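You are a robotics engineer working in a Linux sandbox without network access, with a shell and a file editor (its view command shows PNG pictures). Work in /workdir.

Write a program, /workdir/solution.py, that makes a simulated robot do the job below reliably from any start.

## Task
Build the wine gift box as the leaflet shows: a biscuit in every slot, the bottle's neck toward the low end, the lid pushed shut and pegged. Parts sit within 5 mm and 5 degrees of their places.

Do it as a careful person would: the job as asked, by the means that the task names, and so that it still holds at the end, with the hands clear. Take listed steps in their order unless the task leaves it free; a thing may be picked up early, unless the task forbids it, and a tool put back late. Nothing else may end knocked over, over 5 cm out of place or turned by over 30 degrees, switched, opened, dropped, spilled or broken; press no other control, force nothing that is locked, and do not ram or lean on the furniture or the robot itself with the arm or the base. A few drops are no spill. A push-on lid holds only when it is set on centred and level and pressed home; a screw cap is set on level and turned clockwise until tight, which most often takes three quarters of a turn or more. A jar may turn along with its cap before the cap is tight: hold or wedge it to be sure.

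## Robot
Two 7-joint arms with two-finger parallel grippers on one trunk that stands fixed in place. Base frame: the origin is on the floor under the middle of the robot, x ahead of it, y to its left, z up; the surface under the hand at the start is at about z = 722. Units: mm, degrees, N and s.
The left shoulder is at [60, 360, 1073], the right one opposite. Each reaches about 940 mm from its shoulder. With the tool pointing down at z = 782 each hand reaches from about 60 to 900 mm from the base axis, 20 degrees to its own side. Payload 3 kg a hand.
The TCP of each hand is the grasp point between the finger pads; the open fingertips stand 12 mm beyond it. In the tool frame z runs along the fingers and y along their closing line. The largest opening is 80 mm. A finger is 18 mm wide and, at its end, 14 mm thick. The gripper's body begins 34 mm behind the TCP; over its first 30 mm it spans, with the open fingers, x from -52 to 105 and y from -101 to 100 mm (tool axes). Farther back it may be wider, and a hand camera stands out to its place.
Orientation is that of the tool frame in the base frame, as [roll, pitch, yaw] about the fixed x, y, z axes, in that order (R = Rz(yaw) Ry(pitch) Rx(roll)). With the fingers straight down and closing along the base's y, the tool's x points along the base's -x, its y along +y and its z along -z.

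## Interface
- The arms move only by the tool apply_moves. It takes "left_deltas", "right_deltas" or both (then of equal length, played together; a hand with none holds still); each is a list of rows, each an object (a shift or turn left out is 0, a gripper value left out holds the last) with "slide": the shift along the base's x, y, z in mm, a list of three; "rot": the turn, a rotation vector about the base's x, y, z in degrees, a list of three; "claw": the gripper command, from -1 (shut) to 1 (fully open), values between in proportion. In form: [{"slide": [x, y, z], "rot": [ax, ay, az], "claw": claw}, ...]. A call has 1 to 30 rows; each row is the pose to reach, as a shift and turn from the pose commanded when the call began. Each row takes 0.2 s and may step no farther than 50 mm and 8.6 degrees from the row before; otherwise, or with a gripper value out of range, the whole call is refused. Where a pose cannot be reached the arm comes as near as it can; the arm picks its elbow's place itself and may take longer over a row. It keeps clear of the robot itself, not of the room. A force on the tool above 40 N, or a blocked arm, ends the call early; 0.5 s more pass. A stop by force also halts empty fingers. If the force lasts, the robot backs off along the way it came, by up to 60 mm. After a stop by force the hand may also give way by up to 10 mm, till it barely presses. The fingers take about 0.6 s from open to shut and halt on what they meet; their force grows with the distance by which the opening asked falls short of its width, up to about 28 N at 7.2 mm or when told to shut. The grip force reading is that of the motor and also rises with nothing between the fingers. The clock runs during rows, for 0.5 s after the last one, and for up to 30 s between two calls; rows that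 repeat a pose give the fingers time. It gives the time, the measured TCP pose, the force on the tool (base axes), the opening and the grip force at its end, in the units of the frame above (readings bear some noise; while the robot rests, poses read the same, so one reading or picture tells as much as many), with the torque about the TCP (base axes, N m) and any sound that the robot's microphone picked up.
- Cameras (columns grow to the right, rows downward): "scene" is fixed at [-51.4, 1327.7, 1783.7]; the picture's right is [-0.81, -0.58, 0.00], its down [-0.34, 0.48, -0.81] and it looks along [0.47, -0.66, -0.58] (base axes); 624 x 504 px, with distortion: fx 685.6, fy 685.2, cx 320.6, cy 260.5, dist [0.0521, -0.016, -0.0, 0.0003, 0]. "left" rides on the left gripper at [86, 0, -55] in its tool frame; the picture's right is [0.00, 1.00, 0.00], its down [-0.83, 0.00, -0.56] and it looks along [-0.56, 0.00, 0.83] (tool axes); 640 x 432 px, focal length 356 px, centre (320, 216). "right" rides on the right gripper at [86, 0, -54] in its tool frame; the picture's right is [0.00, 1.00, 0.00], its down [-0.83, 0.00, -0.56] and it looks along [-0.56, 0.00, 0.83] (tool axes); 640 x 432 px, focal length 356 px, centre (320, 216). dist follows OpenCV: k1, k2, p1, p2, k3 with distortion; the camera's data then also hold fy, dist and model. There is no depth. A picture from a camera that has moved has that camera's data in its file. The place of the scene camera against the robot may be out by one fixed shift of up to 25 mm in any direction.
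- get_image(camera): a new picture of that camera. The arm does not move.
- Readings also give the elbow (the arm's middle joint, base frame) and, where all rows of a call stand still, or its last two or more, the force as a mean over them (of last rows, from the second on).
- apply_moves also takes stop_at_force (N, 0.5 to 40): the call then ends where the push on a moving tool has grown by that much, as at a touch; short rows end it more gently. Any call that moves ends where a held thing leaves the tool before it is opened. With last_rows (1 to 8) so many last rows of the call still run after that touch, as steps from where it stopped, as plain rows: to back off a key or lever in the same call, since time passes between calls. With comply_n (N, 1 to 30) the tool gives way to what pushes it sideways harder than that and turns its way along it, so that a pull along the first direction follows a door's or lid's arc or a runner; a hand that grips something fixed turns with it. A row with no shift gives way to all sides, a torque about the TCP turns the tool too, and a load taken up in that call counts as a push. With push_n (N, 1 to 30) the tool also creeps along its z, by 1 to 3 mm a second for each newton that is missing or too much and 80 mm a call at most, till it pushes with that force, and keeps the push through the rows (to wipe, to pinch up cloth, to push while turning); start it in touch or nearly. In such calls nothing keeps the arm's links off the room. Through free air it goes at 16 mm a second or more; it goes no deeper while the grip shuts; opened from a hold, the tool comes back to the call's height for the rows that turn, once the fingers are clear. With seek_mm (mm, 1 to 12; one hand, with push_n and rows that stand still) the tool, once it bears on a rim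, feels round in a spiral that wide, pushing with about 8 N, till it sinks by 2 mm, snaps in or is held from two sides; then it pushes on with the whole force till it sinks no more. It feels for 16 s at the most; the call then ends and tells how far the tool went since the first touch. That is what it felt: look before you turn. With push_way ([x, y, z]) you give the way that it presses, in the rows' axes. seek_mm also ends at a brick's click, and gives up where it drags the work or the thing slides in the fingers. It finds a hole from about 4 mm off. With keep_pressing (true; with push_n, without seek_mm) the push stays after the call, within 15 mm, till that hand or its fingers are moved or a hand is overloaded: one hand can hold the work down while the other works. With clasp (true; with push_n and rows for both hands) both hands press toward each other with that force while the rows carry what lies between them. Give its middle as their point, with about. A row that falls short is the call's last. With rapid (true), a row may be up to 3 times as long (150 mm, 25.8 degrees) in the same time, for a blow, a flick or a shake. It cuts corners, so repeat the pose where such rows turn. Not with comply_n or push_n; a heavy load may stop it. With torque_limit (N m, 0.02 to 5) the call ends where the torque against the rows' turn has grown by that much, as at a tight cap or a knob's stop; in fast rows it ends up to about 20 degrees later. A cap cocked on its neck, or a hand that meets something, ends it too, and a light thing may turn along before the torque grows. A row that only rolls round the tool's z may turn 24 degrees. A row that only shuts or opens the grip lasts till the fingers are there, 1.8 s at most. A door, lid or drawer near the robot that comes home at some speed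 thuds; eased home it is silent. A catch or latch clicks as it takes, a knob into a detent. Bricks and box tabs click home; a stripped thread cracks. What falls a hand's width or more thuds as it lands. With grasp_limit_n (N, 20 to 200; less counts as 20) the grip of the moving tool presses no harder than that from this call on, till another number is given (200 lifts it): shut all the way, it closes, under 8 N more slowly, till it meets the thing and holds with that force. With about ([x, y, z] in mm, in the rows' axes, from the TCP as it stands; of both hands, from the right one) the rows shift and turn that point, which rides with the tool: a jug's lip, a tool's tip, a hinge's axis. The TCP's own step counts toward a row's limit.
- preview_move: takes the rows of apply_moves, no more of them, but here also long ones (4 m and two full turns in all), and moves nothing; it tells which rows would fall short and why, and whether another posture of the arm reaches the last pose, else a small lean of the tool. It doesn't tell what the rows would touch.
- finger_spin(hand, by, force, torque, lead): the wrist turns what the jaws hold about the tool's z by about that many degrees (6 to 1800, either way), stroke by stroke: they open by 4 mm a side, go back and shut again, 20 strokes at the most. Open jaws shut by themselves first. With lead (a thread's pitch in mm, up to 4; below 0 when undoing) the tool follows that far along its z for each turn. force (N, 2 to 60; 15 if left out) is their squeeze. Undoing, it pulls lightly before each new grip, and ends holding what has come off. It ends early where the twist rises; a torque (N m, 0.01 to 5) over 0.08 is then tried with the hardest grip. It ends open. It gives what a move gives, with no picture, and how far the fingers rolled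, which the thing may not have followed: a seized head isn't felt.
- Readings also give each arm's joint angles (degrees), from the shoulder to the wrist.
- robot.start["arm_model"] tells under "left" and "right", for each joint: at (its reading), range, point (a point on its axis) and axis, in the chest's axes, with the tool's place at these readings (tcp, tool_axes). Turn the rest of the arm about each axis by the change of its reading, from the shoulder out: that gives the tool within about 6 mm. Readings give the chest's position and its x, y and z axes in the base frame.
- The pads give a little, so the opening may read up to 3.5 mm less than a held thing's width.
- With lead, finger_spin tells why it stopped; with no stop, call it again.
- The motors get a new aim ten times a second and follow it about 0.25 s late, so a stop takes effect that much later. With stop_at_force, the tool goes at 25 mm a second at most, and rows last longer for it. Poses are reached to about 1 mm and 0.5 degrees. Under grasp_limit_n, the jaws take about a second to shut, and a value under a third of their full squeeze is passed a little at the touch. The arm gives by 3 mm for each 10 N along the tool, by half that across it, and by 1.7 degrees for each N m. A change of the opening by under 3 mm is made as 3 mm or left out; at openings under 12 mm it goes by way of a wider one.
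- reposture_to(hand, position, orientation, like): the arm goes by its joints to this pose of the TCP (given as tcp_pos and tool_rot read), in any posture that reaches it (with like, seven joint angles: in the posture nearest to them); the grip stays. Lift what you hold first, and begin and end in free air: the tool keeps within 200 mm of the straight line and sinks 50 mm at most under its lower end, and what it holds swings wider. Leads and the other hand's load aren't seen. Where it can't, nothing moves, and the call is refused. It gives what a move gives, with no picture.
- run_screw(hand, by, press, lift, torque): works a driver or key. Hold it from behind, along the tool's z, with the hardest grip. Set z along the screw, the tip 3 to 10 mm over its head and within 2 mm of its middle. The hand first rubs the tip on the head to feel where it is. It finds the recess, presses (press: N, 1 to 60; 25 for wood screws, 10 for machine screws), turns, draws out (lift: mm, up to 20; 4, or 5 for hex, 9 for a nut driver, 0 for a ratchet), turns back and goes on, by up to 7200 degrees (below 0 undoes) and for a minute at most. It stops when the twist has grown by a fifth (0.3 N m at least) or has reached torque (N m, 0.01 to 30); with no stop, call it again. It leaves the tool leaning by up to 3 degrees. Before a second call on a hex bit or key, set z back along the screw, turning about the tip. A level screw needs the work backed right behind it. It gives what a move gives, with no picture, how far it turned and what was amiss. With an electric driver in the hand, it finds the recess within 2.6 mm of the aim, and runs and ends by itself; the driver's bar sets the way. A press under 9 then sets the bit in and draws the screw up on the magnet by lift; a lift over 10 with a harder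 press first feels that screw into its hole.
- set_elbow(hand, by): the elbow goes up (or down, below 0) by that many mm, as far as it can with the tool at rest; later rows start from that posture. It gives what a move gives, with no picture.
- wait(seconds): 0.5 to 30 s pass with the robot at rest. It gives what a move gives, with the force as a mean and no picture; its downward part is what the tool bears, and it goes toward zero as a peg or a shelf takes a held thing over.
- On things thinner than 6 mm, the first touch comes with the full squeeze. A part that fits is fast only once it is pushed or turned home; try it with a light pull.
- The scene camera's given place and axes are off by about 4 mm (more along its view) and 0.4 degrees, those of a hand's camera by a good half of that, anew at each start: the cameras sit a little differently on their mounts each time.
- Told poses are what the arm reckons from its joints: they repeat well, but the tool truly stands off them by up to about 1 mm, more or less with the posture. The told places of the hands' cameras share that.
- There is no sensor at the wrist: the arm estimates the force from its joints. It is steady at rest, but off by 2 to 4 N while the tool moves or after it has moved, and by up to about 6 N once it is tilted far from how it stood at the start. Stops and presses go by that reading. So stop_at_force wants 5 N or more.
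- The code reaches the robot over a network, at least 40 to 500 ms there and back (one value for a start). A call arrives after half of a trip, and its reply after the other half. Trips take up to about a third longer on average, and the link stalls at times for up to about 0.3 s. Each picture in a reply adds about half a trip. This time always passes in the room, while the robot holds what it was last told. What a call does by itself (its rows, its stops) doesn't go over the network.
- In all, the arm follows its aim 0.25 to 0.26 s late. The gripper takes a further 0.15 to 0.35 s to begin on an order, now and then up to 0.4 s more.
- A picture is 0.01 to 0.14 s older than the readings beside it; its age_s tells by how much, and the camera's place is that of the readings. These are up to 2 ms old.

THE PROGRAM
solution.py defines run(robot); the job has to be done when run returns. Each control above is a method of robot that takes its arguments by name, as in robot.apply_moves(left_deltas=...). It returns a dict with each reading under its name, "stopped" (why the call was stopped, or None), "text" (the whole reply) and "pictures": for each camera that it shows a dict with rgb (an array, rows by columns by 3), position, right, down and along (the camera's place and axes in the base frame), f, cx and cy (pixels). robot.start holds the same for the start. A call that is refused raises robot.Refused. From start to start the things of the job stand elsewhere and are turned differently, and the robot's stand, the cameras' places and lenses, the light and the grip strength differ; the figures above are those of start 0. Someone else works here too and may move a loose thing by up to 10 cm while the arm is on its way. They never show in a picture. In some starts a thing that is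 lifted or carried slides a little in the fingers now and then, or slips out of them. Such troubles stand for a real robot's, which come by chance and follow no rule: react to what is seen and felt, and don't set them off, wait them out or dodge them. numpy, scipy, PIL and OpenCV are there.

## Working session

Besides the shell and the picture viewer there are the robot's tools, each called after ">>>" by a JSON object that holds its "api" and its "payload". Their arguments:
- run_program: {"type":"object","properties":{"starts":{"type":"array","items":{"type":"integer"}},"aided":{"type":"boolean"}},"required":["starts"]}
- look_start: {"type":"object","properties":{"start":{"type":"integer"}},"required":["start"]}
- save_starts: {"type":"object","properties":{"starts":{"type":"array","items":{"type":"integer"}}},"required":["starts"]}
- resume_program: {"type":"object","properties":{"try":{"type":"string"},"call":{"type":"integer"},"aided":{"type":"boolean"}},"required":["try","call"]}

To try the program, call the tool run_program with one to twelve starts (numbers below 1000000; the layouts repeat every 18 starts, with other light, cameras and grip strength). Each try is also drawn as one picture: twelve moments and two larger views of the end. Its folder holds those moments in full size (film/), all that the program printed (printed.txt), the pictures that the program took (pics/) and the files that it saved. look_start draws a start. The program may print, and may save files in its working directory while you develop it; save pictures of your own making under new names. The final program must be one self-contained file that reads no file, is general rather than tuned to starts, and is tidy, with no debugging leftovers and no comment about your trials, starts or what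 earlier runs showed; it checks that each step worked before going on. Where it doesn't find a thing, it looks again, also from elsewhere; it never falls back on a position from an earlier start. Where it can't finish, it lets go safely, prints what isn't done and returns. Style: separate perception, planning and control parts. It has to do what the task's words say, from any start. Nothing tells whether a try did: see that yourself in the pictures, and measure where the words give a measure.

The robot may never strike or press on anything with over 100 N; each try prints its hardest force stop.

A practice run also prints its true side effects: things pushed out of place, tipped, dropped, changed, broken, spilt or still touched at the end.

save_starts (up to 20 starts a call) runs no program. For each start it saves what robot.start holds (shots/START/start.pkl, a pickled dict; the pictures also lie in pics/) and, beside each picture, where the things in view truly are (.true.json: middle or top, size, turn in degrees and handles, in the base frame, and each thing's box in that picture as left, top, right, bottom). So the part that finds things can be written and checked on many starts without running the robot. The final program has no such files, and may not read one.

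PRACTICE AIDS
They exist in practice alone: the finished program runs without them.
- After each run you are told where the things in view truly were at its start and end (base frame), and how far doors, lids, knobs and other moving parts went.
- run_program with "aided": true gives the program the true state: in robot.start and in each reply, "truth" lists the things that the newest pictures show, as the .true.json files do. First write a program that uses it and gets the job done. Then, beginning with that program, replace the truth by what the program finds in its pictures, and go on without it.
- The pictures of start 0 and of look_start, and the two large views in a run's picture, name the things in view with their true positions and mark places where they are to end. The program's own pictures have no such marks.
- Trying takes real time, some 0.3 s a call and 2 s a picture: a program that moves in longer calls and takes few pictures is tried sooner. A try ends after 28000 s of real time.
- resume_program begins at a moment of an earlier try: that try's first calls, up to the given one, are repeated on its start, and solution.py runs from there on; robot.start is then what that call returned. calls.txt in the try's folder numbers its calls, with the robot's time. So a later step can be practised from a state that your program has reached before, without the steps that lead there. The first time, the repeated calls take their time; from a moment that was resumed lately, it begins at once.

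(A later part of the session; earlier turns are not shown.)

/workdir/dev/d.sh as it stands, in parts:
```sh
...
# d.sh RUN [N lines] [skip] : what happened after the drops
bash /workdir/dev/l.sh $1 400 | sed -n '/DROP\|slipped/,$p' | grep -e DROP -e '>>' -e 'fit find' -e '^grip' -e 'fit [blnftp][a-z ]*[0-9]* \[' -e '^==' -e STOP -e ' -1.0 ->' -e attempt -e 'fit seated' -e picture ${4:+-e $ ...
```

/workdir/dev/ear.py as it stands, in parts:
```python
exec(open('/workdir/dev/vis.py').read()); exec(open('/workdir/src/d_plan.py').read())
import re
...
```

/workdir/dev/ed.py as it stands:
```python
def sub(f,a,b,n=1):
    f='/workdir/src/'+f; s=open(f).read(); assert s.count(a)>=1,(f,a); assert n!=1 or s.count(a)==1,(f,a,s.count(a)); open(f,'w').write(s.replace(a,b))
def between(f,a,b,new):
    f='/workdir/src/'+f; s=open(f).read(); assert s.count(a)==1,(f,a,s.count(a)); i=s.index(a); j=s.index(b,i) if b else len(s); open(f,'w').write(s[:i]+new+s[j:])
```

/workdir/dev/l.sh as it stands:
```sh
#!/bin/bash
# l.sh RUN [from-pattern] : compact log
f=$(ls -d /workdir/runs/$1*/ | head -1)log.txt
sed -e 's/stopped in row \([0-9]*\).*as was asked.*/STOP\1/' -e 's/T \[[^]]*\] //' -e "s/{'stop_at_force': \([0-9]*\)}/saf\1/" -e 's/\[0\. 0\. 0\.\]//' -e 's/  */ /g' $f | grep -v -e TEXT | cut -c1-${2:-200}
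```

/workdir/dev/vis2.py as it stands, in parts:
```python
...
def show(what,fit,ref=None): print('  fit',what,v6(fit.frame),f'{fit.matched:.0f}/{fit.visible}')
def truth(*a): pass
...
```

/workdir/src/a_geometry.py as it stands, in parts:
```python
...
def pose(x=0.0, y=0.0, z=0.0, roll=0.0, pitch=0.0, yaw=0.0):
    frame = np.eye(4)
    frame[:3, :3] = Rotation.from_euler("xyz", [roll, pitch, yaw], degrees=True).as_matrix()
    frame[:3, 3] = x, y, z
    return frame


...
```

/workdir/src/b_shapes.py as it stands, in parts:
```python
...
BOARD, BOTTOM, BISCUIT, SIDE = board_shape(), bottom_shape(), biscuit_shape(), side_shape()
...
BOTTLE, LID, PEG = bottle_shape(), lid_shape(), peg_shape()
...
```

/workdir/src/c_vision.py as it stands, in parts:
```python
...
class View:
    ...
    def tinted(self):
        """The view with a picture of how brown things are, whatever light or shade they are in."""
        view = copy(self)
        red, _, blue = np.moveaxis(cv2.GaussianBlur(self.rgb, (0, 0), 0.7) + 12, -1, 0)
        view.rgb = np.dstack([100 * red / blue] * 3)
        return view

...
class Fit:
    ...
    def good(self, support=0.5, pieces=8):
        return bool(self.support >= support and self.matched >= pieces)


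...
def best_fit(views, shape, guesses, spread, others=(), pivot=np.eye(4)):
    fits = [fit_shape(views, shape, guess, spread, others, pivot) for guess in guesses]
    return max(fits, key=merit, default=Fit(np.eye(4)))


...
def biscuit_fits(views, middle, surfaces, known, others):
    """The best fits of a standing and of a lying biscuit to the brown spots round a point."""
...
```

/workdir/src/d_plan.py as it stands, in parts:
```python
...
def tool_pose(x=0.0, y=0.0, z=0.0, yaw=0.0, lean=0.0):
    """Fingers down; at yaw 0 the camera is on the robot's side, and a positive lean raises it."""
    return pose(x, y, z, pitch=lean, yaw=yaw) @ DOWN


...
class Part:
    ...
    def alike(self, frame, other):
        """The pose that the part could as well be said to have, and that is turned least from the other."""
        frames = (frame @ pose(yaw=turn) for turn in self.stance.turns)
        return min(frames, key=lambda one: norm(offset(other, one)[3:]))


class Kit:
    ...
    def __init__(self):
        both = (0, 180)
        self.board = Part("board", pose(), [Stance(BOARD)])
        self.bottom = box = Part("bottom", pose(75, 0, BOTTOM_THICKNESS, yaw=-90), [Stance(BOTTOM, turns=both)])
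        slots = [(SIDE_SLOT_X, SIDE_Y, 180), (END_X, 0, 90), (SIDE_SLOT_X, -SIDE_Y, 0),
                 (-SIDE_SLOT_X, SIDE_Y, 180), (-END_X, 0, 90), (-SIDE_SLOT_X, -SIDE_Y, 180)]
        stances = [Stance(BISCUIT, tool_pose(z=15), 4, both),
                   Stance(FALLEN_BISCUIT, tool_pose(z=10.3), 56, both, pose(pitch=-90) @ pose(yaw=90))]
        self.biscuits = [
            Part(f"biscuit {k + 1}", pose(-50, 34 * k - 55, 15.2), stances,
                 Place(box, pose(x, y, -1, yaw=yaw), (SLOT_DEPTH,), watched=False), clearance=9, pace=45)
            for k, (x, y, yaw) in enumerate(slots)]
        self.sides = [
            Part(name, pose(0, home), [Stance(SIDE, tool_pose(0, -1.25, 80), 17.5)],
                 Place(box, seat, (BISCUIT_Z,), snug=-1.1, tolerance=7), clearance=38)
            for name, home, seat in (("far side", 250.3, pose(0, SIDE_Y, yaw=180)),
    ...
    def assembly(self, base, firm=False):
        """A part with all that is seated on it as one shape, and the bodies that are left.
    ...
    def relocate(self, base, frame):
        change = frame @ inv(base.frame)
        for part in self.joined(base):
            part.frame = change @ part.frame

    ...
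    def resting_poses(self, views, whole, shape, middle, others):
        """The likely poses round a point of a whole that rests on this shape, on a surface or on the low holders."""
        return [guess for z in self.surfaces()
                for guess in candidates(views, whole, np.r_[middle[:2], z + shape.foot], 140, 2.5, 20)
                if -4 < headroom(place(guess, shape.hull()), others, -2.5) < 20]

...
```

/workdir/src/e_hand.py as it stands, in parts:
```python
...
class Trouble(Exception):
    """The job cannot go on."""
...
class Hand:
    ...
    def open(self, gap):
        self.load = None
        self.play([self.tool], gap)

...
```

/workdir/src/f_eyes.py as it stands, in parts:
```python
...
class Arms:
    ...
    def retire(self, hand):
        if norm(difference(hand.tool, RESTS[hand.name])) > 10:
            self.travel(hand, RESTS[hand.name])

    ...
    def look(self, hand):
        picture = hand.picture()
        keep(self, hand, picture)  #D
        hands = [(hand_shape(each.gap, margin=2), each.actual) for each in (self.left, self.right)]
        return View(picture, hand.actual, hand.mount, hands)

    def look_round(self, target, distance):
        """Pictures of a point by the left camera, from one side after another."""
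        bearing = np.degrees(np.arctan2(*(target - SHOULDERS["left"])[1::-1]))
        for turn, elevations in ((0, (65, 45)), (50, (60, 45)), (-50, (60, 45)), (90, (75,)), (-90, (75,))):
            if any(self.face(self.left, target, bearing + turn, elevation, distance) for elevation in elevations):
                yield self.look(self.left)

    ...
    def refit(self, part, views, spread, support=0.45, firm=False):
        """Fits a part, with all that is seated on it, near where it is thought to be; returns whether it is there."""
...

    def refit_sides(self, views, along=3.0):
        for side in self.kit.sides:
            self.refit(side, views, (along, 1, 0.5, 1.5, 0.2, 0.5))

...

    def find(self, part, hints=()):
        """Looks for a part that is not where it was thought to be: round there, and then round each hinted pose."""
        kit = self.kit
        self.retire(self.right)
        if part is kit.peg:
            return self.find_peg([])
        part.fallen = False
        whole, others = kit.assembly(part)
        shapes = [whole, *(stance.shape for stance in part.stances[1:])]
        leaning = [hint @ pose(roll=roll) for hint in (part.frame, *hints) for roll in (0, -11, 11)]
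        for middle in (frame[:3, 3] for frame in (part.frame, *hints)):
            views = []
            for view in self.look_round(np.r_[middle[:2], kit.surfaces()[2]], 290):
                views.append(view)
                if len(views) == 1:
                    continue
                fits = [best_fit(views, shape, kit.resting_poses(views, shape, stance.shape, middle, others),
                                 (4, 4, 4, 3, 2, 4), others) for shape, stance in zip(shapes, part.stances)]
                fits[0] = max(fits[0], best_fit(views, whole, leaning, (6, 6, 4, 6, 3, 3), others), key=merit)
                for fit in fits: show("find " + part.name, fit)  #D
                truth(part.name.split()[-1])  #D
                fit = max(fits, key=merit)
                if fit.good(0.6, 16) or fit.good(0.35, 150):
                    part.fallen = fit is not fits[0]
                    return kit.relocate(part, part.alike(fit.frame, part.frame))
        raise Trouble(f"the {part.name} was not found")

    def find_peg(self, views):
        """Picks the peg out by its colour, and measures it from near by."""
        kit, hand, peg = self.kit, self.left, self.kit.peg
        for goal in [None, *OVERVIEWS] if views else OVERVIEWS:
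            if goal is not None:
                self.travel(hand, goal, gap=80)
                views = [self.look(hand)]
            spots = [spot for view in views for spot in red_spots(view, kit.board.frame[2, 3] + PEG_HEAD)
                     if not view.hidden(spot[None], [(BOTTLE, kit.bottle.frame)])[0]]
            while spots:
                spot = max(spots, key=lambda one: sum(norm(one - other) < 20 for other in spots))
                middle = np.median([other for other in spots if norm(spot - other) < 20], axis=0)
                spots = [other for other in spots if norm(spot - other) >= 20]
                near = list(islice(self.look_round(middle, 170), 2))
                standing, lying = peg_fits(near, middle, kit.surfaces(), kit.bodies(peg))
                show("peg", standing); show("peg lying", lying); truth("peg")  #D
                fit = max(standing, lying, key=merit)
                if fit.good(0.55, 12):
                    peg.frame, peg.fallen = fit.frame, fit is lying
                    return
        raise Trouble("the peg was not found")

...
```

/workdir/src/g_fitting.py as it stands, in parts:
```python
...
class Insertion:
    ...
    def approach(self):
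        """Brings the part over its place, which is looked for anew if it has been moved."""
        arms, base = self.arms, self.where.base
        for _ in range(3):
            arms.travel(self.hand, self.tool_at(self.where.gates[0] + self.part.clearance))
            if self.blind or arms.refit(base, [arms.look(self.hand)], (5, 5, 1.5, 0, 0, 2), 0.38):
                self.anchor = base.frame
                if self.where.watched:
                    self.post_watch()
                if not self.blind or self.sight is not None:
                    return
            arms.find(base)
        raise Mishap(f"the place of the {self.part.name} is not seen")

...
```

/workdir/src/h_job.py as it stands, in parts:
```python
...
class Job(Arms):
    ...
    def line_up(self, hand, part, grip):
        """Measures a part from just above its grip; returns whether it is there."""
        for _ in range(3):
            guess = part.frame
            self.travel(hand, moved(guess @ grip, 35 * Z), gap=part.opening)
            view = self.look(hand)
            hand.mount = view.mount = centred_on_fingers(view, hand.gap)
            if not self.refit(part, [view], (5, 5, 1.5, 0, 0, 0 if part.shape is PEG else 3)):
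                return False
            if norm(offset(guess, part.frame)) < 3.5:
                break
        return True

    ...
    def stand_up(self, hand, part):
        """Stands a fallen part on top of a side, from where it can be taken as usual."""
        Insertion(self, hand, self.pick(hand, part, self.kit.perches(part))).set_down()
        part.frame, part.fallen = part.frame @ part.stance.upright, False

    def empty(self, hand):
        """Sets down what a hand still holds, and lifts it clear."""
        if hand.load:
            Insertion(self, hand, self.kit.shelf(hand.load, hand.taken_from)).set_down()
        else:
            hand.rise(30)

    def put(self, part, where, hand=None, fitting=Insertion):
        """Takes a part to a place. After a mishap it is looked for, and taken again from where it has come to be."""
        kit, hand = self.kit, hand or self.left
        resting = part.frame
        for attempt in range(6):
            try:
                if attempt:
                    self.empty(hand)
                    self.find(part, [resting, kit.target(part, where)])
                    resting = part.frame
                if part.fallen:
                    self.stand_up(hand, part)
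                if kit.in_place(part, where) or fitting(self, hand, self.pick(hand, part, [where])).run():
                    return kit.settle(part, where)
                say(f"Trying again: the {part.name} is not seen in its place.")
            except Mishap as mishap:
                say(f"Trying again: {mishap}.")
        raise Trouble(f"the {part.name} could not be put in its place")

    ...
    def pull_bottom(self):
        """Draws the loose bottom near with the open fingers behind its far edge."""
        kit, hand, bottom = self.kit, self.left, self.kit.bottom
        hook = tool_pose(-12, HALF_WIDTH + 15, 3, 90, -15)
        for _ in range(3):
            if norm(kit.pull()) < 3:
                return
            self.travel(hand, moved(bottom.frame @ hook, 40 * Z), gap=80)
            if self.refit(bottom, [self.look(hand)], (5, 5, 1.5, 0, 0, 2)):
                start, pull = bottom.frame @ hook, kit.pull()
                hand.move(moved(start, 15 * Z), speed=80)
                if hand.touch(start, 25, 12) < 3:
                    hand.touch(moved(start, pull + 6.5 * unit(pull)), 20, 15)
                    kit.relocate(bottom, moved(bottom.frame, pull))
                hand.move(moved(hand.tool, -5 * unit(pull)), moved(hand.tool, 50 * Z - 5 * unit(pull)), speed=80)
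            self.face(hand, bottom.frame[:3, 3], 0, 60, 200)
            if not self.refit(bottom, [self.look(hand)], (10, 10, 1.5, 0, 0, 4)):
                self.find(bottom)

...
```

```bash
cd /workdir; cat > /tmp/e.py <<'E'
exec(open('/workdir/dev/ed.py').read())
between('f_eyes.py','    def find(self, part, hints=()):','    def find_peg','''    def search(self, views, part, middle, hints):
        """For each of a part's stances its best fit round a point, or at one of the hinted poses."""
        kit = self.kit
        whole, others = kit.assembly(part)
        if part in kit.biscuits:
            surfaces = [*kit.surfaces(), *(hint[2, 3] - BISCUIT.foot for hint in hints)]
            known = [other.frame for other in kit.biscuits if other is not part]
            return biscuit_fits(views, middle, surfaces, known, others)
        resting = kit.resting_poses(views, whole, part.shape, middle, others)
        leaning = [hint @ pose(roll=roll) for hint in hints for roll in (0, -11, 11)]
        return [max(best_fit(views, whole, resting, (4, 4, 4, 3, 2, 4), others),
                    best_fit(views, whole, leaning, (6, 6, 4, 6, 3, 3), others), key=merit)]

    def find(self, part, hints=()):
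        """Looks for a part that is not where it was thought to be: round there, and then round each hinted pose."""
        kit, hints = self.kit, [part.frame, *hints]
        self.retire(self.right)
        if part is kit.peg:
            return self.find_peg([])
        part.fallen = False
        for middle in (hint[:3, 3] for hint in hints):
            views = []
            for view in self.look_round(np.r_[middle[:2], kit.surfaces()[2]], 290):
                views.append(view)
                fits = self.search(views, part, middle, hints) if len(views) > 1 else [Fit(part.frame)]
                for fit in fits * (len(views) > 1): show("find " + part.name, fit)  #D
                if len(views) > 1: truth(part.name.split()[-1])  #D
                fit = max(fits, key=merit)
                if fit.good(0.6, 16) or fit.good(0.35, 150):
                    part.fallen = fit is not fits[0]
                    return kit.relocate(part, part.alike(fit.frame, part.frame))
        raise Trouble(f"the {part.name} was not found")

''')
sub('f_eyes.py','''    def refit_sides(self''','''    def recognise(self, base, view):
        """Fits the bottom or the board to one view, farther off as well if it is not seen clearly near by."""
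        near, far = (5, 5, 1.5, 0, 0, 2), (25, 25, 1.5, 0, 0, 6)
        return any(self.refit(base, [view], *terms) for terms in ((near, 0.6), (far, 0.6), (near, 0.45)))

    def refit_sides(self''')
sub('g_fitting.py','arms.refit(base, [arms.look(self.hand)], (5, 5, 1.5, 0, 0, 2), 0.38)','arms.recognise(base, arms.look(self.hand))')
sub('h_job.py','''            if not self.refit(part, [view], (5, 5, 1.5, 0, 0, 0 if part.shape is PEG else 3)):
                return False''','''            spread = (5, 5, 1.5, 0, 0, 0 if part.shape is PEG else 3)
            if not (self.refit(part, [view], spread) or self.refit(part, [view.tinted()], spread, 0.6)):
                return False''')
sub('h_job.py','''            if self.refit(bottom, [self.look(hand)], (5, 5, 1.5, 0, 0, 2)):''','''            if self.recognise(bottom, self.look(hand)):''')
sub('h_job.py','''            if not self.refit(bottom, [self.look(hand)], (10, 10, 1.5, 0, 0, 4)):''','''            if not self.recognise(bottom, self.look(hand)):''')
sub('h_job.py','''                    self.empty(hand)
                    self.find(part, [resting''','''                    self.empty(hand)
                    if part in kit.biscuits:
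                        self.pull_bottom()
                    self.find(part, [resting''')
sub('h_job.py','''                    self.stand_up(hand, part)
''','''                    self.stand_up(hand, part)
                    resting = part.frame
''')
sub('d_plan.py','tool_pose(z=10.3), 56','tool_pose(z=11.3), 56')
E
python3 /tmp/e.py; python3 dev/build.py extra dev/x_drop.py
```

```text
1985 lines
```

>>> {"api": "run_program", "payload": {"starts": [56,57,58,59,60,61], "aided": true}}

```text
start 56: the program ran to its end; ended at 613 s after 317 calls; force stops 0; side effects: none; picture: runs/029_start56/film.png
truly, at the start (base frame, mm): beech biscuit middle [675.0, 305.0, 749.0], turned 0.0 degrees; beech biscuit middle [675.0, 271.0, 749.0], turned 0.0 degrees; beech biscuit middle [675.0, 237.0, 749.0], turned 0.0 degrees; beech biscuit middle [675.0, 203.0, 749.0], turned 0.0 degrees; beech biscuit middle [675.0, 169.0, 749.0], turned 0.0 degrees; beech biscuit middle [675.0, 135.0, 749.0], turned 0.0 degrees; trimmed box side middle [725.0, 384.0, 779.0], turned 0.0 degrees; trimmed box side middle [725.0, 439.0, 779.0], turned 0.0 degrees; tall box end middle [650.0, 498.0, 779.0], turned 0.0 degrees; low box end middle [800.0, 498.0, 771.0], turned 0.0 degrees; walnut body yoke middle [650.0, 555.0, 754.0], turned 0.0 degrees; walnut neck yoke middle [800.0, 555.0, 761.0], turned 0.0 degrees; small wine bottle middle [725.0, -25.0, 769.0], turned 0.0 degrees; thin pine lid middle [725.0, -145.0, 759.0], turned 0.0 degrees; red lid peg middle [883.0, 151.0, 750.0], turned 0.0 degrees; gift box parts board middle [725.0, 190.0, 743.0], turned -90.0 degrees
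truly, at the end (base frame, mm): beech biscuit middle [722.0, 274.0, 751.0], turned 90.0 degrees; beech biscuit middle [776.0, 326.0, 751.0], turned 0.0 degrees; beech biscuit middle [829.0, 276.0, 751.0], turned 90.0 degrees; beech biscuit middle [721.0, 118.0, 754.0], turned -90.0 degrees; beech biscuit middle [775.0, 55.0, 751.0], turned 0.0 degrees; beech biscuit middle [828.0, 105.0, 751.0], turned -90.0 degrees; trimmed box side middle [680.0, 669.0, 767.0], turned 0.0 degrees; trimmed box side middle [726.0, 439.0, 779.0], turned 0.0 degrees; tall box end middle [650.0, 498.0, 779.0], turned 0.0 degrees; low box end middle [800.0, 498.0, 771.0], turned 0.0 degrees; walnut body yoke middle [650.0, 555.0, 754.0], turned 0.0 degrees; walnut neck yoke middle [800.0, 555.0, 761.0], turned 0.0 degrees; small wine bottle middle [725.0, -25.0, 769.0], turned 0.0 degrees; thin pine lid middle [725.0, -145.0, 759.0], turned 0.0 degrees; red lid peg middle [675.0, 90.0, 751.0], turned -158.0 degrees; gift box parts board middle [725.0, 190.0, 743.0], turned -90.0 degrees
plan {'biscuit 1': [4.9], 'biscuit 2': [2.6], 'biscuit 3': [3.1], 'biscuit 4': [2.2], 'biscuit 5': [1.6], 'biscuit 6': [2.1]}
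Trying again: the biscuit 1 slipped out of the fingers.
Trying again: the biscuit 2 slipped out of the fingers.
Trying again: the biscuit 3 slipped out of the fingers.
solution.py:1741: UserWarning: Gimbal lock detected. Setting third angle to zero since it is not possible to uniquely determine all angles.
  Insertion(self, hand, self.pick(hand, part, self.kit.perches(part))).set_down()
Trying again: the biscuit 4 slipped out of the fingers.
Trying again: the biscuit 5 slipped out of the fingers.
Trying again: the biscuit 6 slipped out of the fingers.
real 703 calls 317 pictures 65

start 57: the program ran to its end; ended at 574 s after 301 calls; force stops 0; side effects: none; picture: runs/029_start57/film.png
truly, at the start (base frame, mm): beech biscuit middle [675.0, 305.0, 749.0], turned 0.0 degrees; beech biscuit middle [675.0, 271.0, 749.0], turned 0.0 degrees; beech biscuit middle [675.0, 237.0, 749.0], turned 0.0 degrees; beech biscuit middle [675.0, 203.0, 749.0], turned 0.0 degrees; beech biscuit middle [675.0, 169.0, 749.0], turned 0.0 degrees; beech biscuit middle [675.0, 135.0, 749.0], turned 0.0 degrees; trimmed box side middle [725.0, 384.0, 779.0], turned 0.0 degrees; trimmed box side middle [725.0, 439.0, 779.0], turned 0.0 degrees; tall box end middle [650.0, 498.0, 779.0], turned 0.0 degrees; low box end middle [800.0, 498.0, 771.0], turned 0.0 degrees; walnut body yoke middle [650.0, 555.0, 754.0], turned 0.0 degrees; walnut neck yoke middle [800.0, 555.0, 761.0], turned 0.0 degrees; small wine bottle middle [725.0, -25.0, 769.0], turned 0.0 degrees; thin pine lid middle [725.0, -145.0, 759.0], turned 0.0 degrees; red lid peg middle [566.0, 148.0, 750.0], turned -95.0 degrees; gift box parts board middle [725.0, 190.0, 743.0], turned -90.0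 degrees
truly, at the end (base frame, mm): beech biscuit middle [675.0, 305.0, 749.0], turned 0.0 degrees; beech biscuit middle [772.0, 345.0, 736.0], turned 4.0 degrees; beech biscuit middle [828.0, 276.0, 751.0], turned 91.0 degrees; beech biscuit middle [723.0, 104.0, 751.0], turned -89.0 degrees; beech biscuit middle [778.0, 54.0, 751.0], turned 1.0 degrees; beech biscuit middle [830.0, 106.0, 751.0], turned -89.0 degrees; trimmed box side middle [680.0, 669.0, 767.0], turned 0.0 degrees; trimmed box side middle [725.0, 438.0, 779.0], turned 0.0 degrees; tall box end middle [650.0, 498.0, 779.0], turned 0.0 degrees; low box end middle [800.0, 498.0, 771.0], turned 0.0 degrees; walnut body yoke middle [650.0, 555.0, 754.0], turned 0.0 degrees; walnut neck yoke middle [800.0, 555.0, 761.0], turned 0.0 degrees; small wine bottle middle [725.0, -25.0, 769.0], turned 0.0 degrees; thin pine lid middle [725.0, -145.0, 759.0], turned 0.0 degrees; red lid peg middle [566.0, 148.0, 750.0], turned -95.0 degrees; gift box parts board middle [725.0, 190.0, 743.0], turned -90.0 degrees
plan {'biscuit 1': [4.0], 'biscuit 2': [3.7], 'biscuit 3': [2.0], 'biscuit 4': [4.1], 'biscuit 5': [4.7], 'biscuit 6': [1.5]}
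Trying again: the biscuit 1 slipped out of the fingers.
Trying again: the biscuit 2 slipped out of the fingers.
Trying again: the biscuit 3 slipped out of the fingers.
solution.py:1741: UserWarning: Gimbal lock detected. Setting third angle to zero since it is not possible to uniquely determine all angles.
  Insertion(self, hand, self.pick(hand, part, self.kit.perches(part))).set_down()
Trying again: the biscuit 4 slipped out of the fingers.
Trying again: the biscuit 5 slipped out of the fingers.
Trying again: there is no way to take the biscuit 5.
Trying again: there is no way to take the biscuit 5.
Trying again: the biscuit 5 is not where it was thought to be.
Trying again: the biscuit 5 is not where it was thought to be.
Trying again: the biscuit 5 is not where it was thought to be.
Stopped: the biscuit 5 could not be put in its place. Not done: biscuit_5, biscuit_6, far_side, near_side, tall_end, low_end, body_yoke, neck_yoke, bottle, start_lid, shut_lid, peg.
real 670 calls 301 pictures 62

start 58: the program ran to its end; ended at 388 s after 197 calls; force stops 0; side effects: none; picture: runs/029_start58/film.png
truly, at the start (base frame, mm): beech biscuit middle [675.0, 305.0, 749.0], turned 0.0 degrees; beech biscuit middle [675.0, 271.0, 749.0], turned 0.0 degrees; beech biscuit middle [675.0, 237.0, 749.0], turned 0.0 degrees; beech biscuit middle [675.0, 203.0, 749.0], turned 0.0 degrees; beech biscuit middle [675.0, 169.0, 749.0], turned 0.0 degrees; beech biscuit middle [675.0, 135.0, 749.0], turned 0.0 degrees; trimmed box side middle [725.0, 384.0, 779.0], turned 0.0 degrees; trimmed box side middle [725.0, 439.0, 779.0], turned 0.0 degrees; tall box end middle [650.0, 498.0, 779.0], turned 0.0 degrees; low box end middle [800.0, 498.0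, 771.0], turned 0.0 degrees; walnut body yoke middle [650.0, 555.0, 754.0], turned 0.0 degrees; walnut neck yoke middle [800.0, 555.0, 761.0], turned 0.0 degrees; small wine bottle middle [725.0, -25.0, 769.0], turned 0.0 degrees; thin pine lid middle [725.0, -145.0, 759.0], turned 0.0 degrees; red lid peg middle [561.0, 213.0, 738.0], turned -6.0 degrees
truly, at the end (base frame, mm): beech biscuit middle [675.0, 305.0, 749.0], turned 0.0 degrees; beech biscuit middle [675.0, 271.0, 749.0], turned 0.0 degrees; beech biscuit middle [675.0, 237.0, 749.0], turned 0.0 degrees; beech biscuit middle [675.0, 203.0, 749.0], turned 0.0 degrees; beech biscuit middle [707.0, 260.0, 753.0], turned 7.0 degrees; beech biscuit middle [845.0, 107.0, 751.0], turned -87.0 degrees; trimmed box side middle [681.0, 668.0, 767.0], turned 0.0 degrees; trimmed box side middle [725.0, 438.0, 779.0], turned 0.0 degrees; tall box end middle [650.0, 498.0, 779.0], turned 0.0 degrees; low box end middle [800.0, 498.0, 771.0], turned 0.0 degrees; walnut body yoke middle [650.0, 555.0, 754.0], turned 0.0 degrees; walnut neck yoke middle [800.0, 555.0, 761.0], turned 0.0 degrees; small wine bottle middle [725.0, -25.0, 769.0], turned 0.0 degrees; thin pine lid middle [725.0, -145.0, 759.0], turned 0.0 degrees; red lid peg middle [561.0, 213.0, 738.0], turned -6.0 degrees; gift box parts board middle [725.0, 190.0, 743.0], turned -90.0 degrees
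plan {'biscuit 1': [4.9], 'biscuit 2': [3.4], 'biscuit 3': [4.0], 'biscuit 4': [1.8], 'biscuit 5': [2.6], 'biscuit 6': [3.9]}
Trying again: the biscuit 1 slipped out of the fingers.
Trying again: the biscuit 1 is not where it was thought to be.
Trying again: the biscuit 2 slipped out of the fingers.
solution.py:1741: UserWarning: Gimbal lock detected. Setting third angle to zero since it is not possible to uniquely determine all angles.
  Insertion(self, hand, self.pick(hand, part, self.kit.perches(part))).set_down()
Trying again: the biscuit 2 is not where it was thought to be.
Trying again: the biscuit 2 is not where it was thought to be.
Trying again: the biscuit 2 is not where it was thought to be.
Trying again: the biscuit 2 is not where it was thought to be.
Trying again: there is no way to take the biscuit 2.
Stopped: the biscuit 2 could not be put in its place. Not done: biscuit_2, biscuit_3, biscuit_4, biscuit_5, biscuit_6, far_side, near_side, tall_end, low_end, body_yoke, neck_yoke, bottle, start_lid, shut_lid, peg.
real 453 calls 197 pictures 44

start 59: the program ran to its end; ended at 510 s after 181 calls; force stops 0; side effects: none; picture: runs/029_start59/film.png
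truly, at the start (base frame, mm): beech biscuit middle [675.0, 305.0, 749.0], turned 0.0 degrees; beech biscuit middle [675.0, 271.0, 749.0], turned 0.0 degrees; beech biscuit middle [675.0, 237.0, 749.0], turned 0.0 degrees; beech biscuit middle [675.0, 203.0, 749.0], turned 0.0 degrees; beech biscuit middle [675.0, 169.0, 749.0], turned 0.0 degrees; beech biscuit middle [675.0, 135.0, 749.0], turned 0.0 degrees; trimmed box side middle [725.0, 384.0, 779.0], turned 0.0 degrees; trimmed box side middle [725.0, 439.0, 779.0], turned 0.0 degrees; tall box end middle [650.0, 498.0, 779.0], turned 0.0 degrees; low box end middle [800.0, 498.0, 771.0], turned 0.0 degrees; walnut body yoke middle [650.0, 555.0, 754.0], turned 0.0 degrees; walnut neck yoke middle [800.0, 555.0, 761.0], turned 0.0 degrees; small wine bottle middle [725.0, -25.0, 769.0], turned 0.0 degrees; thin pine lid middle [725.0, -145.0, 759.0], turned 0.0 degrees; red lid peg middle [594.0, 239.0, 750.0], turned -139.0 degrees
truly, at the end (base frame, mm): beech biscuit middle [675.0, 305.0, 749.0], turned 0.0 degrees; beech biscuit middle [675.0, 271.0, 749.0], turned 0.0 degrees; beech biscuit middle [675.0, 237.0, 749.0], turned 0.0 degrees; beech biscuit middle [675.0, 203.0, 749.0], turned 0.0 degrees; beech biscuit middle [710.0, 428.0, 745.0], turned 1.0 degrees; beech biscuit middle [828.0, 104.0, 751.0], turned 89.0 degrees; trimmed box side middle [680.0, 669.0, 767.0], turned 0.0 degrees; trimmed box side middle [725.0, 439.0, 779.0], turned 0.0 degrees; tall box end middle [650.0, 498.0, 779.0], turned 0.0 degrees; low box end middle [800.0, 498.0, 771.0], turned 0.0 degrees; walnut body yoke middle [650.0, 555.0, 754.0], turned 0.0 degrees; walnut neck yoke middle [800.0, 555.0, 761.0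], turned 0.0 degrees; small wine bottle middle [725.0, -25.0, 769.0], turned 0.0 degrees; thin pine lid middle [725.0, -145.0, 759.0], turned 0.0 degrees; red lid peg middle [594.0, 239.0, 750.0], turned -139.0 degrees; gift box parts board middle [725.0, 190.0, 743.0], turned -90.0 degrees
plan {'biscuit 1': [1.7], 'biscuit 2': [3.4], 'biscuit 3': [2.8], 'biscuit 4': [3.1], 'biscuit 5': [1.6], 'biscuit 6': [3.9]}
Trying again: the biscuit 1 slipped out of the fingers.
solution.py:1741: UserWarning: Gimbal lock detected. Setting third angle to zero since it is not possible to uniquely determine all angles.
  Insertion(self, hand, self.pick(hand, part, self.kit.perches(part))).set_down()
Trying again: the biscuit 2 slipped out of the fingers.
Trying again: the biscuit 2 slipped out of the fingers.
Trying again: there is no way to take the biscuit 2.
Trying again: there is no way to take the biscuit 2.
Trying again: there is no way to take the biscuit 2.
Trying again: there is no way to take the biscuit 2.
Stopped: the biscuit 2 could not be put in its place. Not done: biscuit_2, biscuit_3, biscuit_4, biscuit_5, biscuit_6, far_side, near_side, tall_end, low_end, body_yoke, neck_yoke, bottle, start_lid, shut_lid, peg.
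real 664 calls 181 pictures 41

start 60: the program ran to its end; ended at 570 s after 320 calls; force stops 0; side effects: none; picture: runs/029_start60/film.png
truly, at the start (base frame, mm): beech biscuit middle [675.0, 305.0, 749.0], turned 0.0 degrees; beech biscuit middle [675.0, 271.0, 749.0], turned 0.0 degrees; beech biscuit middle [675.0, 237.0, 749.0], turned 0.0 degrees; beech biscuit middle [675.0, 203.0, 749.0], turned 0.0 degrees; beech biscuit middle [675.0, 169.0, 749.0], turned 0.0 degrees; beech biscuit middle [675.0, 135.0, 749.0], turned 0.0 degrees; trimmed box side middle [725.0, 384.0, 779.0], turned 0.0 degrees; trimmed box side middle [725.0, 439.0, 779.0], turned 0.0 degrees; tall box end middle [650.0, 498.0, 779.0], turned 0.0 degrees; low box end middle [800.0, 498.0, 771.0], turned 0.0 degrees; walnut body yoke middle [650.0, 555.0, 754.0], turned 0.0 degrees; walnut neck yoke middle [800.0, 555.0, 761.0], turned 0.0 degrees; small wine bottle middle [725.0, -25.0, 769.0], turned 0.0 degrees; thin pine lid middle [725.0, -145.0, 759.0], turned 0.0 degrees; red lid peg middle [619.0, 156.0, 750.0], turned -57.0 degrees; gift box parts board middle [725.0, 190.0, 743.0], turned -90.0 degrees
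truly, at the end (base frame, mm): beech biscuit middle [726.0, 275.0, 751.0], turned 90.0 degrees; beech biscuit middle [780.0, 325.0, 751.0], turned 0.0 degrees; beech biscuit middle [833.0, 274.0, 751.0], turned 90.0 degrees; beech biscuit middle [781.0, 54.0, 751.0], turned 0.0 degrees; beech biscuit middle [833.0, 104.0, 751.0], turned 90.0 degrees; trimmed box side middle [680.0, 669.0, 767.0], turned 0.0 degrees; trimmed box side middle [725.0, 439.0, 779.0], turned 0.0 degrees; tall box end middle [650.0, 498.0, 779.0], turned 0.0 degrees; low box end middle [800.0, 498.0, 771.0], turned 0.0 degrees; walnut body yoke middle [650.0, 555.0, 754.0], turned 0.0 degrees; walnut neck yoke middle [800.0, 555.0, 761.0], turned 0.0 degrees; small wine bottle middle [725.0, -25.0, 769.0], turned 0.0 degrees; thin pine lid middle [725.0, -145.0, 759.0], turned 0.0 degrees; red lid peg middle [619.0, 156.0, 750.0], turned -57.0 degrees; gift box parts board middle [725.0, 190.0, 743.0], turned -90.0 degrees; slotted box bottom middle [779.0, 189.0, 743.0], turned -90.0 degrees
plan {'biscuit 1': [4.0], 'biscuit 2': [2.5], 'biscuit 3': [3.8], 'biscuit 4': [2.4], 'biscuit 5': [4.0], 'biscuit 6': [3.2]}
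Trying again: the biscuit 1 slipped out of the fingers.
solution.py:1741: UserWarning: Gimbal lock detected. Setting third angle to zero since it is not possible to uniquely determine all angles.
  Insertion(self, hand, self.pick(hand, part, self.kit.perches(part))).set_down()
Trying again: the left hand was stopped: out of reach.
Trying again: the biscuit 2 slipped out of the fingers.
Trying again: the biscuit 3 slipped out of the fingers.
Trying again: the biscuit 4 slipped out of the fingers.
Trying again: the biscuit 5 slipped out of the fingers.
Trying again: the biscuit 6 slipped out of the fingers.
real 676 calls 320 pictures 65

start 61: the program ran to its end; ended at 678 s after 338 calls; force stops 0; side effects: none; picture: runs/029_start61/film.png
truly, at the start (base frame, mm): beech biscuit middle [675.0, 305.0, 749.0], turned 0.0 degrees; beech biscuit middle [675.0, 271.0, 749.0], turned 0.0 degrees; beech biscuit middle [675.0, 237.0, 749.0], turned 0.0 degrees; beech biscuit middle [675.0, 203.0, 749.0], turned 0.0 degrees; beech biscuit middle [675.0, 169.0, 749.0], turned 0.0 degrees; beech biscuit middle [675.0, 135.0, 749.0], turned 0.0 degrees; trimmed box side middle [725.0, 384.0, 779.0], turned 0.0 degrees; trimmed box side middle [725.0, 439.0, 779.0], turned 0.0 degrees; tall box end middle [650.0, 498.0, 779.0], turned 0.0 degrees; low box end middle [800.0, 498.0, 771.0], turned 0.0 degrees; walnut body yoke middle [650.0, 555.0, 754.0], turned 0.0 degrees; walnut neck yoke middle [800.0, 555.0, 761.0], turned 0.0 degrees; small wine bottle middle [725.0, -25.0, 769.0], turned 0.0 degrees; thin pine lid middle [725.0, -145.0, 759.0], turned 0.0 degrees; red lid peg middle [560.0, 193.0, 738.0], turned -136.0 degrees; gift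 box parts board middle [725.0, 190.0, 743.0], turned -90.0 degrees
truly, at the end (base frame, mm): beech biscuit middle [675.0, 305.0, 749.0], turned 0.0 degrees; beech biscuit middle [679.0, 417.0, 741.0], turned -150.0 degrees; beech biscuit middle [831.0, 274.0, 751.0], turned 90.0 degrees; beech biscuit middle [725.0, 104.0, 751.0], turned -90.0 degrees; beech biscuit middle [779.0, 53.0, 751.0], turned 180.0 degrees; beech biscuit middle [832.0, 103.0, 751.0], turned 90.0 degrees; trimmed box side middle [679.0, 669.0, 767.0], turned 0.0 degrees; trimmed box side middle [725.0, 439.0, 779.0], turned 0.0 degrees; tall box end middle [650.0, 498.0, 779.0], turned 0.0 degrees; low box end middle [800.0, 498.0, 771.0], turned 0.0 degrees; walnut body yoke middle [650.0, 555.0, 754.0], turned 0.0 degrees; walnut neck yoke middle [800.0, 555.0, 761.0], turned 0.0 degrees; small wine bottle middle [725.0, -25.0, 769.0], turned 0.0 degrees; thin pine lid middle [725.0, -145.0, 759.0], turned 0.0 degrees; red lid peg middle [560.0, 193.0, 738.0], turned -136.0 degrees; gift box parts board middle [725.0, 190.0, 743.0], turned -90.0 degrees
plan {'biscuit 1': [4.8], 'biscuit 2': [2.2], 'biscuit 3': [4.5], 'biscuit 4': [3.0], 'biscuit 5': [4.7], 'biscuit 6': [1.7]}
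Trying again: the biscuit 1 slipped out of the fingers.
solution.py:1741: UserWarning: Gimbal lock detected. Setting third angle to zero since it is not possible to uniquely determine all angles.
  Insertion(self, hand, self.pick(hand, part, self.kit.perches(part))).set_down()
Trying again: the biscuit 2 slipped out of the fingers.
Trying again: the biscuit 3 slipped out of the fingers.
Trying again: the biscuit 4 slipped out of the fingers.
Trying again: the biscuit 5 slipped out of the fingers.
Trying again: the biscuit 5 is not where it was thought to be.
Trying again: the biscuit 5 is not where it was thought to be.
Trying again: the biscuit 5 is not where it was thought to be.
Trying again: the biscuit 5 is not where it was thought to be.
Trying again: there is no way to take the biscuit 5.
Stopped: the biscuit 5 could not be put in its place. Not done: biscuit_5, biscuit_6, far_side, near_side, tall_end, low_end, body_yoke, neck_yoke, bottle, start_lid, shut_lid, peg.
real 776 calls 338 pictures 68
```

```bash
cd /workdir; f(){ bash dev/l.sh $1 400 | sed -n "/DROP biscuit $2/,\$p" | grep -e DROP -e '>>' -e 'fit find' -e '^grip' -e 'fit bis' -e '^==' -e STOP -e ' -1.0 ->' -e attempt -e 'fit seated' -e 'held' -e short -e picture -e 'fit bottom' | sed -e 's/ doubt \[[^]]*\]//; s/ q4,7.*STOP/ STOP/; s/ q4,7.*//; s/ lag \[[^]]*\]//; s/\(\.[0-9]\)[0-9]*/\1/g; s/\[ /[/g; s/-*0\. /0 /g; s/Trying again: //; s/^#[0-9]* picture \([0-9]*\) left/p\1/' | awk '/^[pr][0-9]+$/{printf "%s ",$0;next}{print}' | cut -c1-135 | head -$3; echo; }; f 029_start56 3 26; f 029_start57 5 22; f 029_start58 2 22; f 029_start59 2 16; f 029_start61 5 18
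```

```text
 DROP biscuit 3 [698.6 157.5 773.1 0 0.1 -42.6 ]
#169 t323.8 l n1 [0 0 0.] -1.0 -> [698.5 157.5 788.8] [-180 0 137.3] F [0.6 0.2 -0.1] gap 0.0 25.8
>> the biscuit 3 slipped out of the fingers.
p37 p38  fit find biscuit 3 [721.1 106.5 745.5 -0.1 -0.0 85.5] 37/48
 fit find biscuit 3 [683.5 160.7 751.8 0 -0.1 68.2] 58/80
grip biscuit 3 [683.5 160.7 763.1 0 0.1 -111.7] [685.7 428.9 835.1 90.1 90 0 ]
p39  fit biscuit 3 [0.0 0.8 -0.2 0 0 -0.1] 20/20
#182 t353.8 l n1 [0 0 0.] -1.0 -> [684.1 160.6 764.3] [179.9 0.2 68.2] F [-0.7 0.3 3.1] gap 54.6 33.2
grip biscuit 3 [685.7 440.2 850.1 0 0 -0.1] [724.3 106.2 766.3 0 0 -90.3]
p40  fit biscuit 3 [0.2 -3.3 0.0 0 0 0.0] 8/16
#195 t383.2 l n1 [0 0 0.] -1.0 -> [685.8 437.2 850.8] [-180 0 179.9] F [0.2 0.7 1.1] gap 3.1 32.5
p41  fit bottom [-0.3 -1.7 -0.2 0 0 -0.1] 40/52
p42  fit bottom [0.1 -0.0 -0.0 0 0 -0.0] 36/43
 held [0.0 0 -0.0 0 0 0 ] [0.7 0 0.5 0 0.2 0 ] 4/4
 attempt biscuit_3 12.5 1 0.0 -0.1 -4.5 0.1 -0.0 -0.1 0.4 -4.6 -4.6 0 0 0
#206 t407.6 l n5 [0 0 -9.] saf8 -> [722.5 106.1 771.9] [179.9 0 89.4] F [-0.4 0 0.6] gap 3.1 33.1 STOP5
 short 6.7 lowest 0.0
p43  fit bottom [0.0 -0.1 0.1 0 0 -0.0] 72/87
 fit seated biscuit 3 [-0.0 -0.1 -0.0 0 0 0.2] 16/16
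== biscuit_3 at call 209 t=411.2 real 461
grip biscuit 4 [675.2 238.0 764.0 0 0 -0.1] [830.6 275.8 766.2 0 0 89.4]
p44  fit biscuit 4 [-0.0 -0.5 -0.1 0 0 -0.0] 14/14
#215 t421.3 l n1 [0 0 0.] -1.0 -> [674.7 237.1 763.9] [179.9 0.1 179.7] F [-0.5 0.1 -0.8] gap 3.1 33.4
 DROP biscuit 4 [719.0 248.2 773.5 0.2 -0.1 24.6 ]
#219 t428.0 l n1 [0 0 0.] -1.0 -> [718.6 248. 788.5] [179.8 0.3 -155.4] F [0.4 0.5 -1.1] gap 0.0 25.4
>> the biscuit 4 slipped out of the fingers.

 DROP biscuit 5 [773.1 325.2 772.5 0.1 -0.1 0.6 ]
#238 t405.4 l n1 [0 0 0.] -1.0 -> [773.7 324.9 786.9] [180 0.1 -179.4] F [-0.2 -2.2 1. ] gap 0.0 19.4
>> the biscuit 5 slipped out of the fingers.
p49 p50  fit find biscuit 5 [758.6 329.3 773.5 -0.3 0.1 0.6] 45/80
 fit find biscuit 5 [771.4 344.7 735.7 0.5 0.5 94.7] 59/66
>> there is no way to take the biscuit 5.
p51 p52  fit find biscuit 5 [784.2 423.9 755.8 -0.2 -0.0 4.3] 60/96
 fit find biscuit 5 [771. 344.5 735.6 0.3 0.6 95. ] 60/66
>> there is no way to take the biscuit 5.
p53 p54  fit find biscuit 5 [782.7 423.5 756.7 -0.3 -0.0 4.8] 56/96
 fit find biscuit 5 [770.9 344.8 736.0 0.6 0.5 95.0] 60/66
grip biscuit 5 [770.8 348.5 758.7 0.6 12.5 95.2] [599.0 416.2 838.0 0 -78. 90.1]
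p55  fit biscuit 5 [0.5 1.3 -0.1 0 0 -0.9] 12/12
#265 t482.9 l n1 [0 0 0.] -1.0 -> [772.5 348.2 758. ] [179.3 -12.5 -85.6] F [-1.3 -1.8 0 ] gap 0.0 19.3
>> the biscuit 5 is not where it was thought to be.
p56 p57  fit find biscuit 5 [783.4 424.0 755.6 -0.2 0.0 4.9 ] 61/96
 fit find biscuit 5 [772.0 345.0 734.5 0.2 0.0 94.3 ] 60/66
grip biscuit 5 [771.8 348.5 757.2 0.2 12.0 94.3] [599.0 416.2 838.0 0 -78. 90.1]
p58  fit biscuit 5 [-0.1 -0.2 -0.0 0 0 0.3] 11/11
#281 t523.2 l n1 [0 0 0.] -1.0 -> [771.4 348.6 756.5] [179.8 -12.1 -85.3] F [-0.6 -2.4 0.9] gap 0.0 19.7
>> the biscuit 5 is not where it was thought to be.
p59 p60  fit find biscuit 5 [783.2 424.3 755.5 0.0 -0.0 4.8] 57/96

 DROP biscuit 2 [737.3 98.4 773.1 -0.1 0.3 -0.2 ]
#125 t232.1 l n1 [0 0 0.] -1.0 -> [738. 99. 789.3] [-179.9 -0.2 179.8] F [1.5 1.2 -1.7] gap 0.0 15.3
>> the biscuit 2 slipped out of the fingers.
p30 p31  fit find biscuit 2 [828.2 63.1 752.1 -0.0 0.0 92.6] 45/68
 fit find biscuit 2 [715.4 106.1 754.9 -1.6 -0.2 83.2 ] 59/80
grip biscuit 2 [715.0 106.1 766.2 -1.6 -0.2 83.2 ] [685.8 427.7 835.8 90.1 90 0 ]
p32  fit biscuit 2 [-0.2 -0.0 -0.3 0 0 2.1] 20/20
#138 t261.4 l n1 [0 0 0.] -1.0 -> [715.2 106. 768. ] [-178.4 0.1 -94.8] F [3.9 2.7 1.8] gap 0.0 17.6
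>> the biscuit 2 is not where it was thought to be.
p33 p34  fit find biscuit 2 [715.9 103.8 758.9 -0.8 -0.1 83.2] 50/84
 fit find biscuit 2 [688.0 108.2 752.9 0.0 0.0 82.8 ] 58/80
grip biscuit 2 [688.0 108.2 764.2 0.0 0.0 82.8 ] [685.8 427.7 835.8 90.1 90 0 ]
p35  fit biscuit 2 [0.0 -0.1 -0.3 0 0 0.0] 20/20
#154 t294.9 l n1 [0 0 0.] -1.0 -> [688.6 108.5 766.5] [-179.9 0.1 -96.9] F [0.1 0.7 2.5] gap 0.0 15.5
>> the biscuit 2 is not where it was thought to be.
p36 p37  fit find biscuit 2 [734.3 99.5 748.6 0.2 -0.0 -83.8] 39/64
 fit find biscuit 2 [696.6 107.7 752.6 -0.1 -0.1 73.4] 54/80
grip biscuit 2 [696.6 107.7 763.9 -0.1 -0.1 73.4] [685.8 427.7 835.8 90.1 90 0 ]
p38  fit biscuit 2 [0.1 -0.0 -0.3 0 0 -0.0] 20/20
#170 t325.7 l n1 [0 0 0.] -1.0 -> [697.2 108.3 764.7] [179.9 0.1 -106.5] F [0 0 1.] gap 0.0 16.6
>> the biscuit 2 is not where it was thought to be.
p39 p40  fit find biscuit 2 [735.0 99.5 748.4 -0.1 -0.0 89.5] 34/48

 DROP biscuit 2 [737.7 94.6 771.4 0.2 0.3 0 ]
#135 t318.0 l n1 [0 0 0.] -1.0 -> [738.1 94.6 786.7] [179.8 -0.3 180 ] F [-0.8 -0.1 -1.8] gap 0.0 16.0
>> the biscuit 2 slipped out of the fingers.
p30 p31  fit find biscuit 2 [815.4 74. 763.4 0.4 0.0 -94.3 ] 48/96
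 fit find biscuit 2 [714.8 101.3 752.4 -0.3 -0.0 89.4] 60/80
grip biscuit 2 [714.7 101.3 763.7 -0.3 -0.0 89.4] [683.7 427.6 834.2 89.8 90 0 ]
p32  fit biscuit 2 [0.1 -0.2 0.2 0 0 -0.1] 20/20
#148 t351.9 l n1 [0 0 0.] -1.0 -> [715.5 101.7 764.7] [-179.5 0 -90.7] F [-0.7 -0.3 -0.3] gap 54.7 23.2
#152 t367.8 l n29 [-15.6 162.7 -2.4] [69.3 69.1 -68.9] -> [684.6 421.3 846.4] F [1. -1.4 0.2] gap 44.6 0.1
>> the biscuit 2 slipped out of the fingers.
p33 p34  fit find biscuit 2 [712.8 427.2 745.2 -0.3 0.0 5. ] 51/80
 fit find biscuit 2 [665. 433.7 735.1 -0.1 0.0 92.4] 24/36
>> there is no way to take the biscuit 2.
p35 p36  fit find biscuit 2 [708.2 429.9 743.0 -0.3 0 2.0] 51/72
 fit find biscuit 2 [722.7 301.8 751.3 -0.3 -0.2 168.7] 33/80
>> there is no way to take the biscuit 2.

 DROP biscuit 5 [777.9 324.4 772.0 0.2 0.1 0.2 ]
#269 t488.4 l n1 [0 0 0.] -1.0 -> [777.9 324.4 787.1] [179.8 0.5 -179.8] F [-0.4 -0.9 0.5] gap 0.0 22.7
>> the biscuit 5 slipped out of the fingers.
p52 p53  fit find biscuit 5 [783.1 426.5 752.3 1.0 0.1 -0.5] 50/96
 fit find biscuit 5 [778.1 360.7 734.8 -0.2 -0.3 90.2] 53/80
grip biscuit 5 [778.1 360.7 746.1 -0.2 -0.3 90.2] [684.7 427.6 835.3 89.8 90 0 ]
p54  fit biscuit 5 [0.2 -0.5 0.0 0 0 -0.1] 7/20
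 fit biscuit 5 [-0.4 -0.7 -0.0 0 0 -0.1] 6/20
>> the biscuit 5 is not where it was thought to be.
p55 p56  fit find biscuit 5 [667.8 425.2 746.9 0.5 -0.0 -0.0] 39/84
 fit find biscuit 5 [776.0 359.2 741.6 0.3 -0.4 88.0] 50/80
grip biscuit 5 [776.1 359.1 752.9 0.3 -0.4 88.0] [684.7 427.6 835.3 89.8 90 0 ]
p57  fit biscuit 5 [-2.9 -2.0 -0.2 0 0 -0.2] 9/20
 fit biscuit 5 [-3.4 -0.3 -0.2 0 0 -0.1 ] 5/20
>> the biscuit 5 is not where it was thought to be.
p58 p59  fit find biscuit 5 [783.9 427.9 751.5 -0.7 0.1 -3.2] 48/96
 fit find biscuit 5 [777.3 360.1 735.4 -0.3 -0.2 89.2] 51/80
grip biscuit 5 [777.3 360.1 746.7 -0.3 -0.2 89.2] [684.7 427.6 835.3 89.8 90 0 ]
```

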